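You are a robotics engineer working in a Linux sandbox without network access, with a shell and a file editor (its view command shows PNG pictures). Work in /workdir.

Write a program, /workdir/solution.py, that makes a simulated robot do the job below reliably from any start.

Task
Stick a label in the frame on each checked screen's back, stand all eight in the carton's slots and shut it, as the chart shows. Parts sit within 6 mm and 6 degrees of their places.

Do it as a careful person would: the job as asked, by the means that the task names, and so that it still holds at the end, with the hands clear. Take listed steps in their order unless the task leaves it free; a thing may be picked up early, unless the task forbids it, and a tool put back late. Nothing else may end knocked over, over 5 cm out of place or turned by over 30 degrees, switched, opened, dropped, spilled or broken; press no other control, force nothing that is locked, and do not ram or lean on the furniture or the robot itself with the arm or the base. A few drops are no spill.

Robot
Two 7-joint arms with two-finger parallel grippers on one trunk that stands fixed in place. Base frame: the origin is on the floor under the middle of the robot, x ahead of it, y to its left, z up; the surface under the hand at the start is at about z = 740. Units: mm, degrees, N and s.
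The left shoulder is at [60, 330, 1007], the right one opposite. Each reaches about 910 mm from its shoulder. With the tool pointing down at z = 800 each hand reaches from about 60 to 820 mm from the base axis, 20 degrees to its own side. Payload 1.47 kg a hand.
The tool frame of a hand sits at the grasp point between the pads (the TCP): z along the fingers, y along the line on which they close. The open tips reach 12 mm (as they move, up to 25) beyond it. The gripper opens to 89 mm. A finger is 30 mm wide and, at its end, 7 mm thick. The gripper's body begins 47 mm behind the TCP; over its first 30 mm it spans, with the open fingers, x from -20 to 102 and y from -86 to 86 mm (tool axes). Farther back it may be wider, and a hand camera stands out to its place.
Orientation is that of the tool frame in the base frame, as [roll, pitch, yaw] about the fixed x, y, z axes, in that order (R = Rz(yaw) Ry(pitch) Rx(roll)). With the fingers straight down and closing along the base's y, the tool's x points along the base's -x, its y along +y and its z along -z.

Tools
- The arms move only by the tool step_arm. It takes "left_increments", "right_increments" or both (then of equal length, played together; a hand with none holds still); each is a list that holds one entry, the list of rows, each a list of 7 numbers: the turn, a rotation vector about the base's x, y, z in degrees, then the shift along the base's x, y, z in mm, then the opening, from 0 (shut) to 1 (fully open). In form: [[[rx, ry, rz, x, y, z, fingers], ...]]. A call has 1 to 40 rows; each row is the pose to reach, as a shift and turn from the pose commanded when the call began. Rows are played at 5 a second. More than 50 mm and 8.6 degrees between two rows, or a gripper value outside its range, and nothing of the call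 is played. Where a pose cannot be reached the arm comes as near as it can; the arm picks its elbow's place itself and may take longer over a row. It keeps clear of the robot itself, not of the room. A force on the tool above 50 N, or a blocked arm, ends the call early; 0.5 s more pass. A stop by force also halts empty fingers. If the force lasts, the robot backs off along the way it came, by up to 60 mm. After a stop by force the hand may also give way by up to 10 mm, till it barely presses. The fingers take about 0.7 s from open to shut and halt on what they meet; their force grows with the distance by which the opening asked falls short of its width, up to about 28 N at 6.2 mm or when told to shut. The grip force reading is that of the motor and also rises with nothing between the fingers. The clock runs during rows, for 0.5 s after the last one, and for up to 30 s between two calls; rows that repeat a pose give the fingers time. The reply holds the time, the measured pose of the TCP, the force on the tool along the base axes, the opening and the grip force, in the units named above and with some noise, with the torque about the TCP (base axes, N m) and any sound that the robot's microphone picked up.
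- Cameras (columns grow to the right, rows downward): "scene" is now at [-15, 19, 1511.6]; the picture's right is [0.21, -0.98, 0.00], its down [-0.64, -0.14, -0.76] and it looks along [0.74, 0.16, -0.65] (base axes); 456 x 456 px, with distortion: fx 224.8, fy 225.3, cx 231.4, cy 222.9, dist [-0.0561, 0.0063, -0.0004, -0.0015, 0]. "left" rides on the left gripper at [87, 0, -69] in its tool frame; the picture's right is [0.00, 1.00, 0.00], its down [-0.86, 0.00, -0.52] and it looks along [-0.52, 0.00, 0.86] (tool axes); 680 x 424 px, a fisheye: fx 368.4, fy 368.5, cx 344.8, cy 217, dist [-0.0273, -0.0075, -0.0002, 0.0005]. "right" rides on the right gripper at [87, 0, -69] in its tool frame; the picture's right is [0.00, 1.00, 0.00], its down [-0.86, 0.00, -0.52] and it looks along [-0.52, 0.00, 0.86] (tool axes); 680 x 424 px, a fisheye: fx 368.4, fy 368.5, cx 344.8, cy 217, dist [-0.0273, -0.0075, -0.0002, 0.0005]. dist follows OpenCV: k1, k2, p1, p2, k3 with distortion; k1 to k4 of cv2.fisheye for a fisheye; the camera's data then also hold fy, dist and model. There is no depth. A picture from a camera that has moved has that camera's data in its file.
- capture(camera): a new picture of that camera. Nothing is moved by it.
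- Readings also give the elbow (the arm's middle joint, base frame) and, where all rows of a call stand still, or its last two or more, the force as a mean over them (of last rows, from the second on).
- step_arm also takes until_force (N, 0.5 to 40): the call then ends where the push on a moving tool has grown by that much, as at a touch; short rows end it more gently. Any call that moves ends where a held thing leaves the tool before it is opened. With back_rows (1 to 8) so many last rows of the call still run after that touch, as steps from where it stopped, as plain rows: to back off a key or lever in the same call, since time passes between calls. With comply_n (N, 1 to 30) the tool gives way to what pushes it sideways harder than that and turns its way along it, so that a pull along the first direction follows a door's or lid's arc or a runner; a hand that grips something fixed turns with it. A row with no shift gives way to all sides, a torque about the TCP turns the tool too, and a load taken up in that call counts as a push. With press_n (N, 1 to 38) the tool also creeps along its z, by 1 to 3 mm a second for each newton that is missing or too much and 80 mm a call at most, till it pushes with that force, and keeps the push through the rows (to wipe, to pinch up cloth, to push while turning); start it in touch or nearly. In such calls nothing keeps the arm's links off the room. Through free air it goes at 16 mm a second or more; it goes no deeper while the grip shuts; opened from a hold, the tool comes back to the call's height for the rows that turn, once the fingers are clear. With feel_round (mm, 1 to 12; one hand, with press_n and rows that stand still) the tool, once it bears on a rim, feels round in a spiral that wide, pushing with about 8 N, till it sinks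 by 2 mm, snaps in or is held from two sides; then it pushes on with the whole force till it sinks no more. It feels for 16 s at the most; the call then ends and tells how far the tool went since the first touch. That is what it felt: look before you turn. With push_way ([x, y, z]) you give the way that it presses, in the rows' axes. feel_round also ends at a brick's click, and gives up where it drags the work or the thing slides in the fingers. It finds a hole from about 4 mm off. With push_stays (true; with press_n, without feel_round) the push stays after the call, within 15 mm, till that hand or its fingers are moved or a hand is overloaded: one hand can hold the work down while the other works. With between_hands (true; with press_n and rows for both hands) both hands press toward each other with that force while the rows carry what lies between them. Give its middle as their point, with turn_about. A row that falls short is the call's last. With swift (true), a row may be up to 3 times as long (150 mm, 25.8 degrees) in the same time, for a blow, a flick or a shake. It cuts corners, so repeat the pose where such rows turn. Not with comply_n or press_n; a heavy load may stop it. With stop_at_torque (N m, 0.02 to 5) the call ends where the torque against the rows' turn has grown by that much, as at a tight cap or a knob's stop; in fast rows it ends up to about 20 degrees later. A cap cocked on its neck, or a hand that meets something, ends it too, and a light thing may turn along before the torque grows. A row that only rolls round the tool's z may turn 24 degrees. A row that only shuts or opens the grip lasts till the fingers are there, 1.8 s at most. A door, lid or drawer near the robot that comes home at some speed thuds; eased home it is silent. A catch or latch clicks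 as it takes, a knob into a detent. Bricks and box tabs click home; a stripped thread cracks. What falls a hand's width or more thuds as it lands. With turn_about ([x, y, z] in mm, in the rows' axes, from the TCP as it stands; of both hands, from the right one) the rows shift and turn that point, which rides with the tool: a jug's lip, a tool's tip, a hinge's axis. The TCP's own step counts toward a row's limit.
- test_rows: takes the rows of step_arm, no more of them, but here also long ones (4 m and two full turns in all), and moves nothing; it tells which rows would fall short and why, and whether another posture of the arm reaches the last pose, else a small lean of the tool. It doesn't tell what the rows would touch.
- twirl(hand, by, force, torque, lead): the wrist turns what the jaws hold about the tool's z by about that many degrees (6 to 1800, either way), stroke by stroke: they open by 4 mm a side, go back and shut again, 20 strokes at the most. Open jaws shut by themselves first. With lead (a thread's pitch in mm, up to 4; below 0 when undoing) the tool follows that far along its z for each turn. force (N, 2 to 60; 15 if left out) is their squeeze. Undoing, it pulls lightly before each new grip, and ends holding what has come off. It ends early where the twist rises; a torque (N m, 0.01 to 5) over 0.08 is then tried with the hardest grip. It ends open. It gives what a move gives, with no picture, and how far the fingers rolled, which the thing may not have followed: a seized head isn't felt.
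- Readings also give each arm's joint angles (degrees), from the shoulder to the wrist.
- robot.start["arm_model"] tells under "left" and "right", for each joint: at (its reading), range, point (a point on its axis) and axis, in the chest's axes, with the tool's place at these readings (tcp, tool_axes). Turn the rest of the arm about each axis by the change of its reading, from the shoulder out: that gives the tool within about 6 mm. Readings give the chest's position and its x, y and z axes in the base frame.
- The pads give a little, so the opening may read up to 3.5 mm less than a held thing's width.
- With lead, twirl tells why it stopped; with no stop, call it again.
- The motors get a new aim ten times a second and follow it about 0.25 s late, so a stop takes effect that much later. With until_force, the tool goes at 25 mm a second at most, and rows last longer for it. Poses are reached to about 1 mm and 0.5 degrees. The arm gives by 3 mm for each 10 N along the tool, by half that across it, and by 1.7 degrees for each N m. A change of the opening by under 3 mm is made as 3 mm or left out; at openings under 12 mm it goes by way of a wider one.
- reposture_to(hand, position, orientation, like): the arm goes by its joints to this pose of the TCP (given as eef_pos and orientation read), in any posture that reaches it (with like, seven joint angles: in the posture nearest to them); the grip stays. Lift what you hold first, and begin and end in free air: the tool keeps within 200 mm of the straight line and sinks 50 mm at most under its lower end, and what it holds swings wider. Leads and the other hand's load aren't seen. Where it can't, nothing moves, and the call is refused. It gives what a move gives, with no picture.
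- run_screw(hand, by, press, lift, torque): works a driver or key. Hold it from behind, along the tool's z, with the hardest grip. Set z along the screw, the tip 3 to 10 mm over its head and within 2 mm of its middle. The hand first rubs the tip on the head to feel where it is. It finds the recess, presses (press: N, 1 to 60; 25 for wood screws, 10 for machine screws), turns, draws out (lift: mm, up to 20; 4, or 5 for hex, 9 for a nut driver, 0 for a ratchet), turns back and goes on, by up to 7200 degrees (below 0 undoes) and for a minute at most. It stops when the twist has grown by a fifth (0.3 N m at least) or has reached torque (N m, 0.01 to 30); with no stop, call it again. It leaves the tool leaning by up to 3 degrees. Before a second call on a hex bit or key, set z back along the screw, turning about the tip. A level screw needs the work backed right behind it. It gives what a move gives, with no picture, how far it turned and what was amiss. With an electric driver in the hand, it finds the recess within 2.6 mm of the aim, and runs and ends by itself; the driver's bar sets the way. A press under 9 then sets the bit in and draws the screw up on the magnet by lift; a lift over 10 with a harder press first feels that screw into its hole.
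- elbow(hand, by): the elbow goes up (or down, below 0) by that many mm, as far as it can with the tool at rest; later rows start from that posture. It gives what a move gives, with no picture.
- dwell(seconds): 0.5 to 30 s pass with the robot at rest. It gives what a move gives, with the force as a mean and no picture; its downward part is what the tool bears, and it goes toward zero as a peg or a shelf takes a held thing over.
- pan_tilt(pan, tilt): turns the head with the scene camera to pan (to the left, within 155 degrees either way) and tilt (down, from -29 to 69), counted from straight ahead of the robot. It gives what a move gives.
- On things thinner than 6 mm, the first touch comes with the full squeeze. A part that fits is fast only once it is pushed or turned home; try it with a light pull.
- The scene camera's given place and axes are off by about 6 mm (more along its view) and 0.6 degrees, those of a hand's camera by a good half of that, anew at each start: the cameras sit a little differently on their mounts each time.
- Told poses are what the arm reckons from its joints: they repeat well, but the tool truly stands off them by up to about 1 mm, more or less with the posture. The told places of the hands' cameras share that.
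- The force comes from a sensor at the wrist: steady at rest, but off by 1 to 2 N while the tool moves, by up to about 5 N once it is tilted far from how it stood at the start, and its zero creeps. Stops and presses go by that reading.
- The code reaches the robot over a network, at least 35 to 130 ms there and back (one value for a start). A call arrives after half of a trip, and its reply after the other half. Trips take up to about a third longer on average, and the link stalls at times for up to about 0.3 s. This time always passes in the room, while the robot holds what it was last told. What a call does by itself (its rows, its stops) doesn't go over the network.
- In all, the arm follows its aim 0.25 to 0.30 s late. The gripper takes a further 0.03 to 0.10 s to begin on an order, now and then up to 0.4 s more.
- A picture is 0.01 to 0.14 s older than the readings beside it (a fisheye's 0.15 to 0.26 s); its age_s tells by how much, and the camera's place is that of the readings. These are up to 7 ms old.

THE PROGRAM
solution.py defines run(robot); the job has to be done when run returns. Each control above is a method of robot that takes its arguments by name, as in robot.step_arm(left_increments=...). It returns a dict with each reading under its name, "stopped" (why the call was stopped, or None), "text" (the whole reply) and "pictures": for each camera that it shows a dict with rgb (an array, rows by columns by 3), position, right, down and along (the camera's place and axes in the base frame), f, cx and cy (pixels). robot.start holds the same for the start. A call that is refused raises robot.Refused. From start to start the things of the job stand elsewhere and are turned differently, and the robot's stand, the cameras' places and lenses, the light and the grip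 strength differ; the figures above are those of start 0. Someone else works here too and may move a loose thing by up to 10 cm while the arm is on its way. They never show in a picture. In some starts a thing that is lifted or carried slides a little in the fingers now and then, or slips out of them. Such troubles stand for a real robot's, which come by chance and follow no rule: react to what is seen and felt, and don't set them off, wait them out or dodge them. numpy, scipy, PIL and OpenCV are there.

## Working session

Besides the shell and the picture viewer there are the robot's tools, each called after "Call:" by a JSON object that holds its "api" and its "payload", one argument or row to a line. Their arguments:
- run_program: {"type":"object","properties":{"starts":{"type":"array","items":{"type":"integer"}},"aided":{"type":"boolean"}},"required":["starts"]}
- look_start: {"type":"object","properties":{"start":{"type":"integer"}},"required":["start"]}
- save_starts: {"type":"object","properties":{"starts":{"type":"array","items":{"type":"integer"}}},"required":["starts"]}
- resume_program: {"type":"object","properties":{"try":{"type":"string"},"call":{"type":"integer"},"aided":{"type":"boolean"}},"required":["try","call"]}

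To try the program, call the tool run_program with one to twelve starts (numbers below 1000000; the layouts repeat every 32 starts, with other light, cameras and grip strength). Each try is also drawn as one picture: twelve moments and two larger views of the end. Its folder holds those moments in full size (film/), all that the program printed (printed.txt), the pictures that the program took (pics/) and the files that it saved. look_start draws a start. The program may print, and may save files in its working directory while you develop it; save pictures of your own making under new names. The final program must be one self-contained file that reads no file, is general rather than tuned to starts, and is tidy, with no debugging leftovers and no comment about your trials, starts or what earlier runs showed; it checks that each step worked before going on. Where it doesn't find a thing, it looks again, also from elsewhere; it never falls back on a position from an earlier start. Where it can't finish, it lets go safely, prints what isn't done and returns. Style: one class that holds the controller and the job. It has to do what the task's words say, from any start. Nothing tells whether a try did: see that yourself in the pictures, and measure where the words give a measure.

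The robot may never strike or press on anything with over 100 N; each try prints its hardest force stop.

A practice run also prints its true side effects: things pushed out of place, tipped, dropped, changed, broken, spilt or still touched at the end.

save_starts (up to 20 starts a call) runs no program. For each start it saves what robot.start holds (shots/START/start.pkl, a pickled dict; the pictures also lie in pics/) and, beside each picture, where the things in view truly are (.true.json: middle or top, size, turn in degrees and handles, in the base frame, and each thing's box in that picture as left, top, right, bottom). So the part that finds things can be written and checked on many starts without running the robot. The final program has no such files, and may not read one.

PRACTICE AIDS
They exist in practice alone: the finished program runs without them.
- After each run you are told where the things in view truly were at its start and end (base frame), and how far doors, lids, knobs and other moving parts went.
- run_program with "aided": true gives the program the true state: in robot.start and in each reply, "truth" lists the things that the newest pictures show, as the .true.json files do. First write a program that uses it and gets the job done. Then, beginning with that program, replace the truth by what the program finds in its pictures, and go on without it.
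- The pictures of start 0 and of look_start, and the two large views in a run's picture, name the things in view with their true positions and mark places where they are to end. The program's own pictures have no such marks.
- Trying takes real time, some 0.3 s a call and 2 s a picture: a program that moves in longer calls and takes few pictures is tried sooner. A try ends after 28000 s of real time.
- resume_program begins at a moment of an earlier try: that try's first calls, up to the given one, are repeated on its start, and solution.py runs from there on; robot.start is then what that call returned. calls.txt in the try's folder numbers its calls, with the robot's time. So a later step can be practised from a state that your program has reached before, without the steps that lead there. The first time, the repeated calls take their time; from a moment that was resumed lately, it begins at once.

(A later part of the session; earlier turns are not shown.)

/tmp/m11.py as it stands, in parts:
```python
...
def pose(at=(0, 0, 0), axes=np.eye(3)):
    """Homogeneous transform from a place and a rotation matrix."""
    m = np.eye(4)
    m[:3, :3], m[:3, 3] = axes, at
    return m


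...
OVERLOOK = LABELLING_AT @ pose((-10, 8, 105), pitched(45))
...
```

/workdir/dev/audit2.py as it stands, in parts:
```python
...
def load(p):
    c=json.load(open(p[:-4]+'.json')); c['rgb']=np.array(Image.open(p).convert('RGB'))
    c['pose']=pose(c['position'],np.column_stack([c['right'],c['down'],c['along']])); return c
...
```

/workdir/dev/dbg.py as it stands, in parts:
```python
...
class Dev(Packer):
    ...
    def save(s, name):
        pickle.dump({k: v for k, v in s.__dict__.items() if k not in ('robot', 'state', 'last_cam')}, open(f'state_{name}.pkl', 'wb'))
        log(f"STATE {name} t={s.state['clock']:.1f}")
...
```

View /workdir/dev/chk/ends.png

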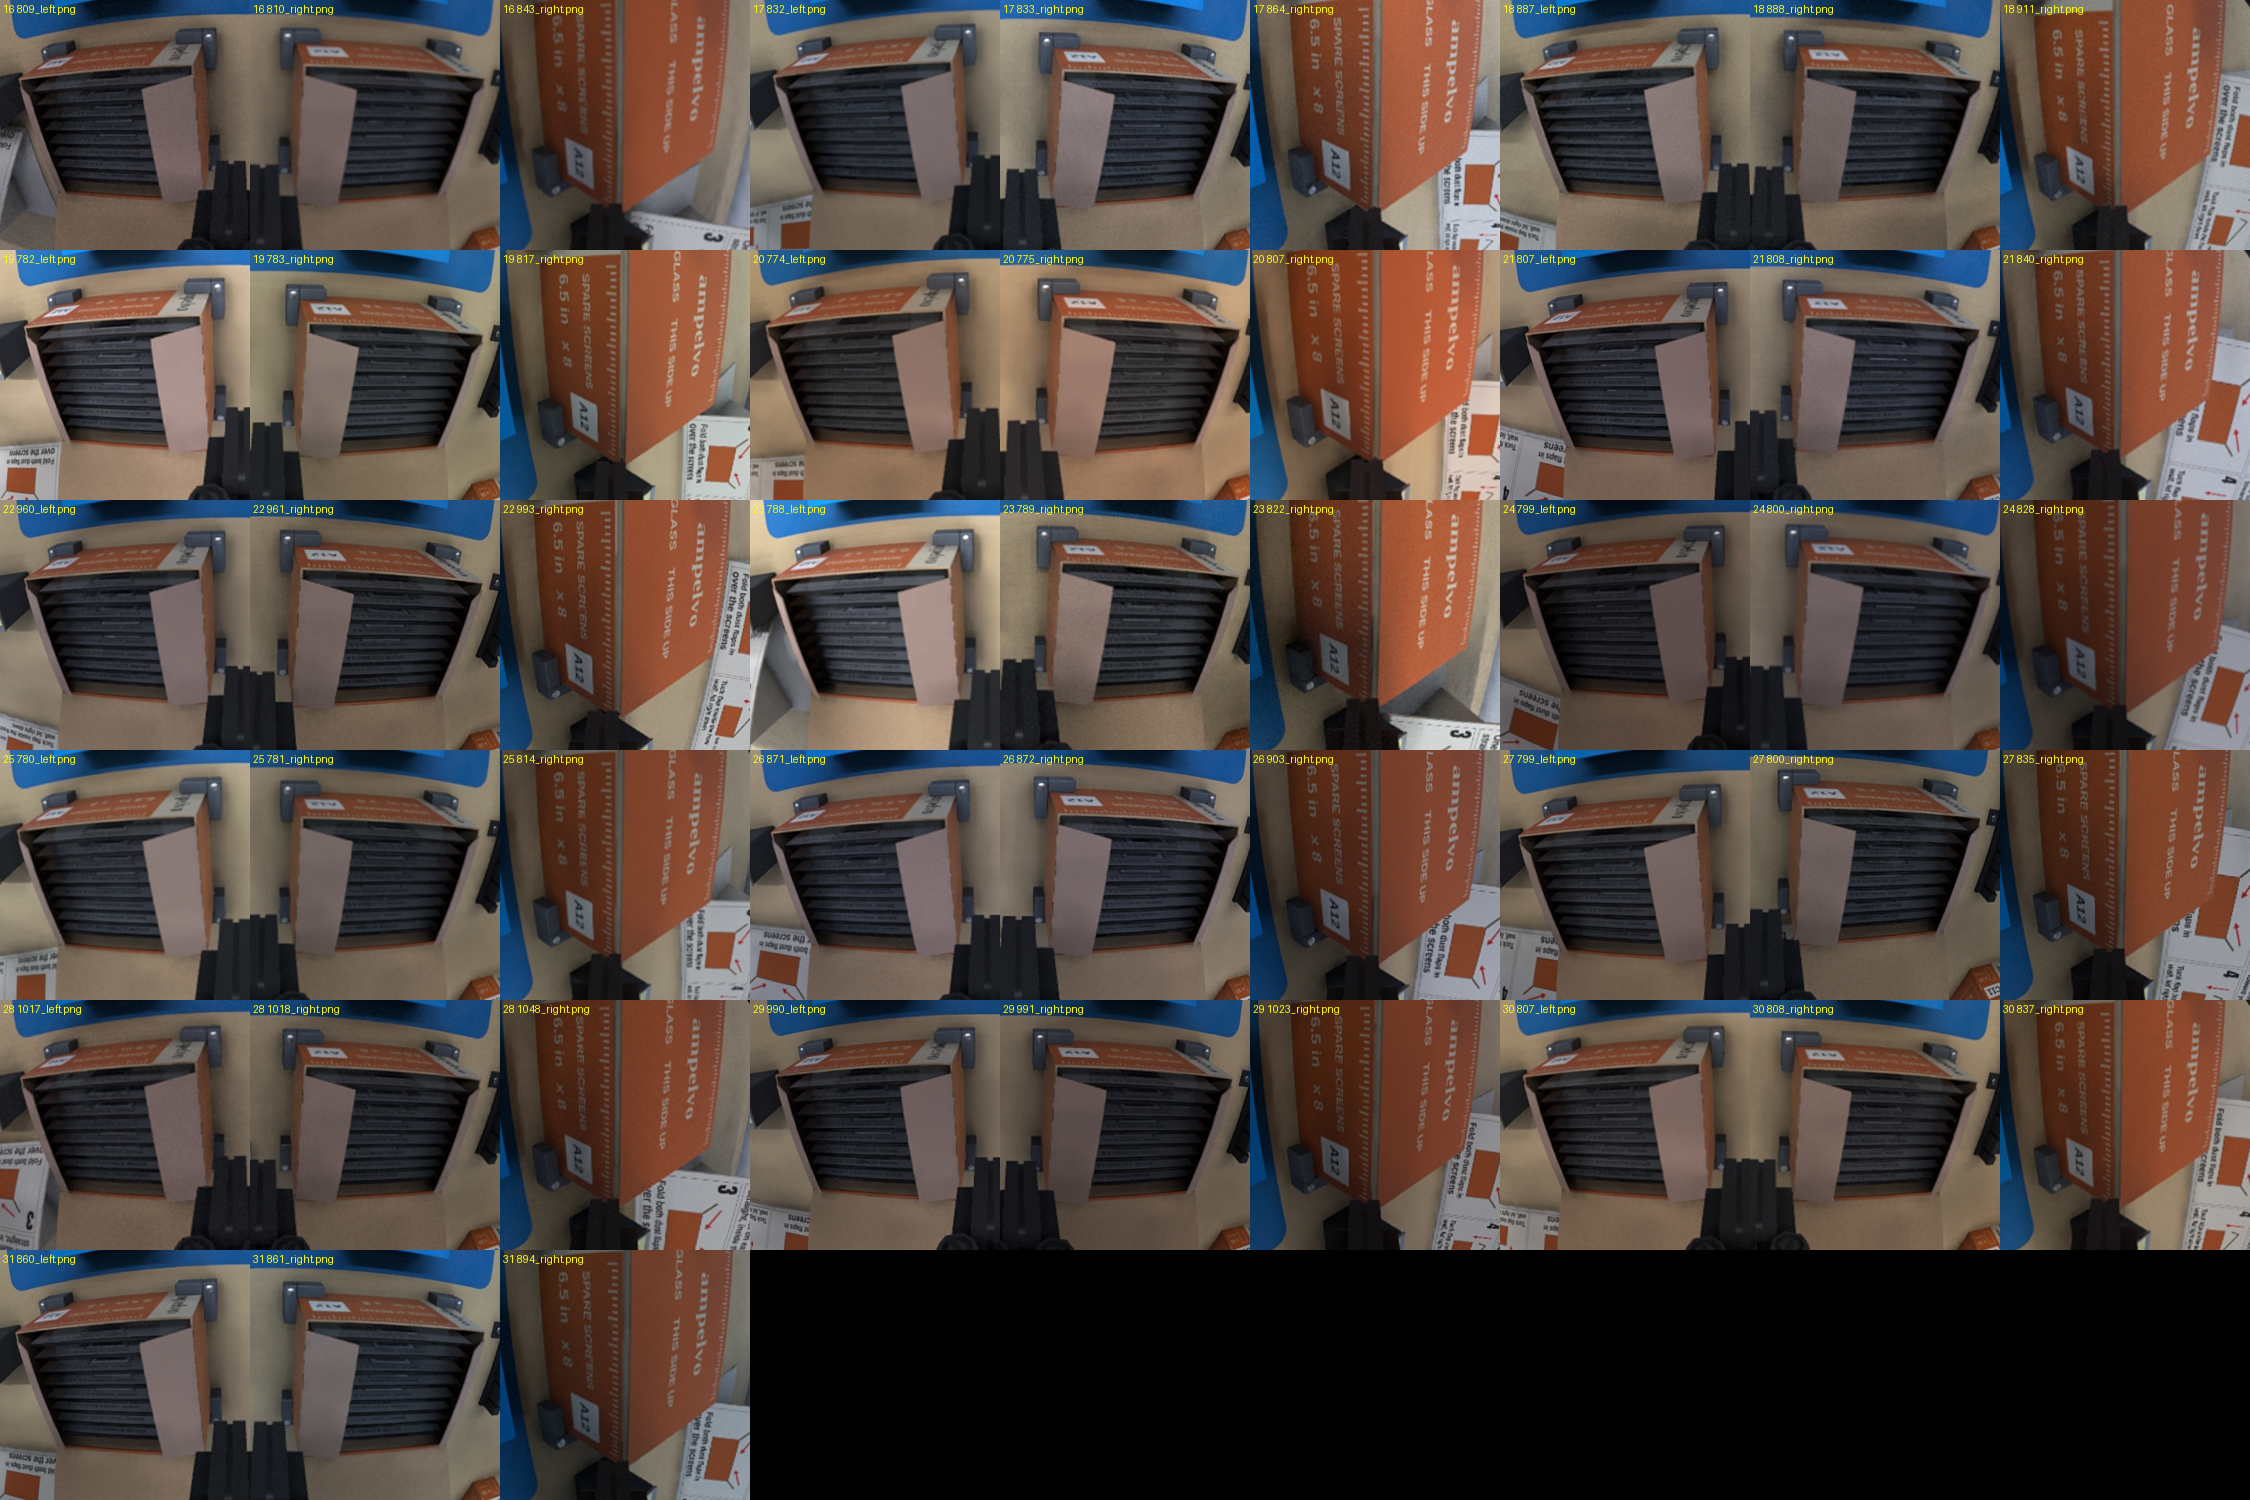

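```bash
cd /workdir; python3 - <<'EOF'
import glob,os,json,sys
import numpy as np
sys.path.insert(0,'/tmp')
from m11 import *
CAM=(OVERLOOK@pose((87,0,-69)))[:3,3]
num=lambda p:int(os.path.basename(p).split('_')[0])
for s in (20,16,17,18,21,22,27,29,31):
    d=glob.glob(f'runs/11[678]_start{s}')[0]
    js=sorted([p for p in glob.glob(d+'/pics/*.json') if num(p)>0 and 'scene' not in p],key=num)[2:-3]
    out=[]
    rack=json.load(open(js[1]))['position']
    for p in js:
        c=json.load(open(p)); P=np.array(c['position'])
        if 'right' in p: k='O' if np.linalg.norm(P-CAM)<45 else ' D'
        else:
            al=np.array(c['along'])
            if abs(al[2]+0.857)<0.03 and abs(al[1]-0.516)<0.04: k='R' if abs(P[1]-rack[1])<25 else 'C'
            else: k='L'
        out.append((k,num(p)))
    print(s,''.join(k for k,_ in out))
    if s!=20: print('    ',' '.join(f'{k.strip()}{n}' for k,n in out))
EOF
```

```text
20  DRLOO DRLOO DRLOO DRLOO DRLOO DRLOO DRLOO DRLOOROCCROCCROCCROCCROCCROCCROCCROCC
16  DRLOO DRLOO DRLOO DRLOO DRLOO DRLOO DRLOO DRLOOROCCROCCROCCROCCROCCRROCCROCCROCC
     D11 R20 L31 O35 O84 D98 R106 L116 O120 O164 D177 R185 L194 O197 O242 D254 R262 L270 O274 O317 D329 R337 L345 O348 O388 D400 R407 L416 O419 O464 D475 R483 L491 O494 O535 D546 R553 L562 O565 O604 R616 O624 C628 C635 R638 O647 C651 C658 R661 O670 C674 C681 R684 O692 C696 C704 R707 O715 C719 C726 R729 R737 O745 C749 C756 R759 O767 C772 C779 R782 O790 C794 C801
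17  D DCLOO DCLOO DCLOO DCLOCLOO DCLOO DCLOO DCLOO DCLOOCOCCCOCCCOCCCOCCCCOCCCOCCCOCCCOCC
     D8 D13 C22 L33 O37 O85 D99 C107 L117 O120 O163 D176 C183 L193 O196 O240 D252 C259 L268 O271 C283 L292 O295 O338 D349 C357 L365 O369 O415 D426 C434 L442 O445 O489 D501 C508 L516 O519 O558 D569 C577 L585 O588 O628 C640 O648 C652 C659 C662 O671 C675 C682 C685 O693 C698 C705 C708 O716 C720 C727 C730 C738 O746 C750 C757 C760 O769 C773 C780 C783 O791 C795 C802 C805 O814 C818 C825
18  DRLOO DRLOO DRLORLOO DRLOO DRLOO DRLOO DRLOO DRLORLORLOOROCCROCCROCCROCCROCCROCCROCCROCC
     D10 R19 L30 O34 O76 D90 R99 L109 O112 O153 D165 R173 L182 O186 R198 L207 O210 O250 D262 R269 L278 O281 O313 D325 R332 L341 O344 O393 D405 R412 L420 O424 O460 D472 R479 L487 O491 O578 D589 R596 L605 O608 R619 L627 O630 R642 L650 O653 O690 R702 O710 C714 C721 R724 O733 C737 C744 R747 O755 C759 C767 R770 O778 C782 C789 R792 O800 C805 C812 R815 O823 C827 C834 R837 O846 C850 C857 R860 O868 C872 C879
21  DRLOO DRLOO DRLOO DRLORLOO DRLOO DRLOO DRLOO DRLOOROCCROCCROCCROCCROCCROCCROCCROCC
     D10 R19 L30 O34 O80 D94 R103 L113 O116 O161 D174 R181 L191 O194 O234 D247 R254 L263 O266 R278 L287 O290 O330 D341 R349 L358 O361 O401 D412 R420 L428 O431 O471 D482 R490 L498 O501 O542 D553 R560 L569 O572 O610 R622 O630 C634 C641 R644 O653 C657 C664 R667 O675 C680 C687 R690 O698 C702 C709 R712 O721 C725 C732 R735 O743 C748 C755 R758 O766 C770 C777 R780 O789 C793 C800
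22  DRLORLOO DRLOO DRLOO DRLOO DRLOO DRLORLOO DRLOO DRLORLOOROCCROCCROCCROCCROCCROCCROCCROCC
     D10 R20 L30 O34 R48 L58 O62 O106 D119 R127 L137 O140 O181 D193 R201 L210 O213 O255 D267 R277 L286 O289 O386 D398 R405 L414 O417 O469 D481 R488 L496 O500 R511 L520 O523 O588 D599 R606 L615 O618 O676 D687 R694 L703 O706 R717 L725 O728 O764 R776 O784 C788 C795 R798 O806 C811 C818 R821 O829 C833 C840 R843 O852 C856 C863 R866 O874 C878 C885 R888 O897 C901 C908 R911 O919 C923 C930 R933 O942 C946 C953
27  D DCLOO DCLOO DCLOO DCLOO DCLOO DCLOO DCLOO DCLOOCOCCCOCCCOCCCOCCCOCCCOCCCOCCCCOCC
     D8 D13 C22 L32 O36 O87 D101 C110 L120 O123 O166 D179 C187 L196 O199 O240 D253 C260 L269 O272 O312 D324 C331 L340 O343 O382 D394 C401 L410 O413 O453 D465 C472 L481 O484 O524 D536 C543 L551 O555 O595 C606 O615 C619 C626 C629 O637 C642 C649 C652 O660 C664 C672 C675 O683 C687 C694 C697 O706 C710 C717 C720 O728 C732 C739 C743 O751 C755 C762 C765 C772 O781 C785 C792
29  DRLORLOO DRLORLOO DRLORLOO DRLOORLOO DRLOO DRLOO DRLOO DRLOOROCCROCCROCCROCCROCCROCCROCCROCC
     D10 R19 L30 O34 R48 L58 O62 O105 D118 R128 L138 O141 R154 L163 O167 O219 D232 R239 L248 O251 R263 L272 O275 O372 D384 R391 L399 O403 O405 R416 L425 O428 O469 D480 R487 L496 O499 O540 D552 R559 L567 O571 O628 D640 R647 L655 O658 O724 D735 R743 L751 O754 O794 R805 O814 C818 C825 R828 O836 C840 C847 R850 O859 C863 C870 R873 O881 C885 C893 R896 O904 C908 C915 R918 O926 C930 C938 R941 O949 C953 C960 R963 O971 C975 C983
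31  DRLOO DRLOO DRLOO DRLOO DRLOO DRLOO DRLOO DRLORLOOROCCROCCROCCROCCROCCROCCROCCROCC
     D10 R19 L30 O34 O80 D94 R103 L113 O116 O194 D206 R214 L223 O226 O267 D279 R287 L295 O299 O350 D361 R369 L377 O380 O424 D435 R442 L451 O454 O497 D508 R516 L524 O527 O570 D581 R588 L597 O600 R611 L620 O623 O664 R675 O684 C688 C695 R698 O706 C710 C718 R721 O729 C733 C740 R743 O752 C756 C763 R766 O774 C778 C785 R789 O797 C801 C808 R811 O819 C823 C831 R834 O842 C846 C853
```

```bash
cd /workdir; python3 - <<'EOF'
import glob,os
from PIL import Image, ImageDraw
num=lambda p:int(os.path.basename(p).split('_')[0])
cases=[(16,729,737),(17,730,738),(27,765,772),(17,8,13),(27,8,13)]
im=Image.new('RGB',(510*4,318*3))
for n,(s,a,b) in enumerate(cases):
    d=glob.glob(f'runs/11[678]_start{s}')[0]
    ps=sorted([p for p in glob.glob(d+'/pics/*.png') if num(p)>0],key=num)
    L=[l.split() for l in open(d+'/calls.txt')]
    caps=[i for i,l in enumerate(L) if l[3]=='capture']
    ia=[num(p) for p in ps].index(a)
    seg=L[caps[ia]:caps[ia+1]+1]
    print(s,a,b,[(l[3][:4],round(float(l[1])-float(k[1]),1)) for k,l in zip(seg,seg[1:])])
    seg=L[caps[ia+1]:caps[ia+1]+6]
    print('     next',[(l[3][:4],round(float(l[1])-float(k[1]),1)) for k,l in zip(seg,seg[1:])])
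    for i in (0,1):
        t=Image.open(ps[ia+i]).convert('RGB').resize((510,318)); ImageDraw.Draw(t).text((3,3),f'{s} {os.path.basename(ps[ia+i])}',fill=(255,255,0))
        im.paste(t,(510*(2*(n%2)+i),318*(n//2)))
im.save('dev/chk/repicks.png')
EOF
```

```text
16 729 737 [('step', 1.7), ('step', 1.8), ('step', 1.3), ('step', 1.4), ('step', 1.3), ('step', 1.6), ('capt', 0.1)]
     next [('step', 1.7), ('step', 1.8), ('step', 1.4), ('step', 2.1), ('repo', 2.4)]
17 730 738 [('step', 2.7), ('step', 1.8), ('step', 1.3), ('step', 1.4), ('step', 1.2), ('step', 1.6), ('capt', 0.2)]
     next [('step', 1.8), ('step', 1.9), ('step', 1.5), ('step', 2.0), ('repo', 2.1)]
27 765 772 [('step', 1.7), ('step', 1.8), ('step', 1.4), ('step', 1.4), ('step', 1.2), ('step', 1.6), ('capt', 0.1)]
     next [('step', 1.6), ('step', 1.8), ('step', 1.5), ('step', 2.0), ('repo', 1.3)]
17 8 13 [('step', 1.6), ('repo', 3.2), ('step', 1.4), ('capt', 0.2)]
     next [('step', 2.0), ('step', 2.7), ('step', 1.4), ('step', 2.0), ('repo', 5.8)]
27 8 13 [('step', 1.5), ('repo', 3.5), ('step', 1.4), ('capt', 0.1)]
     next [('step', 2.0), ('step', 2.6), ('step', 1.4), ('step', 2.2), ('repo', 2.7)]
```

View /workdir/dev/chk/repicks.png

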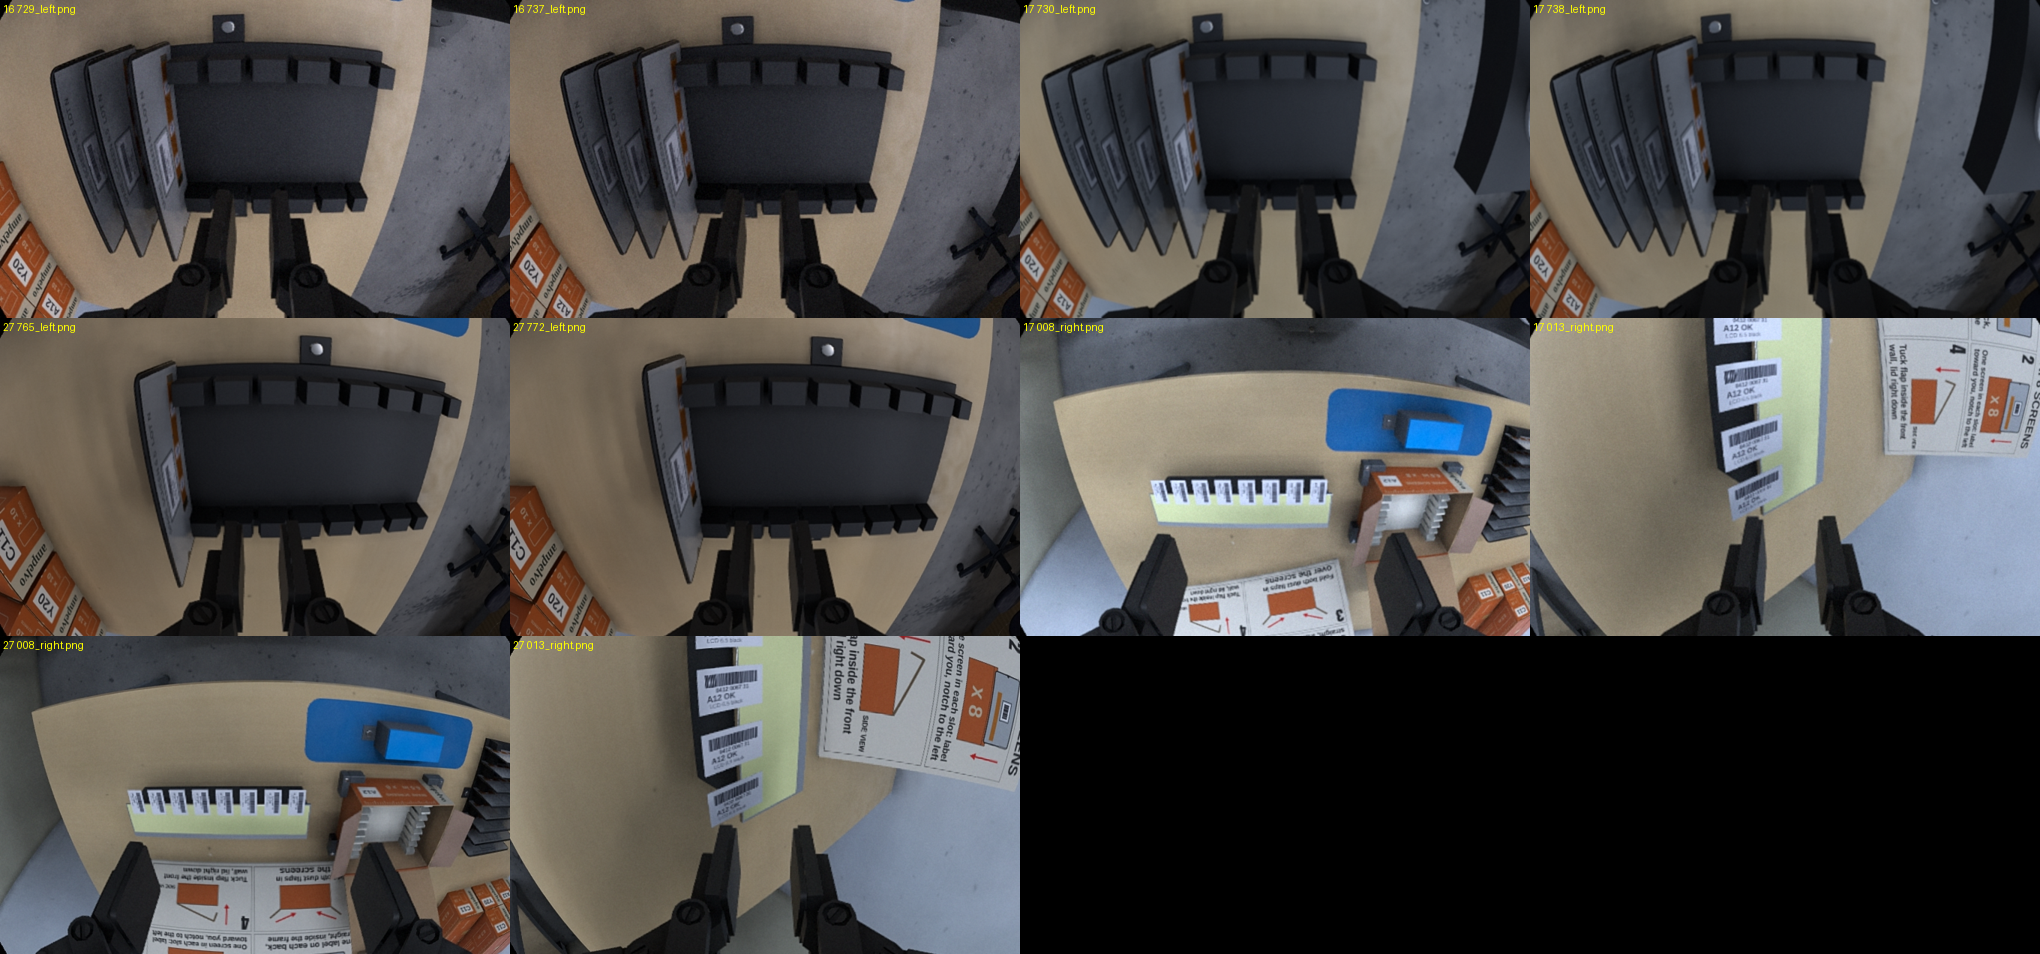

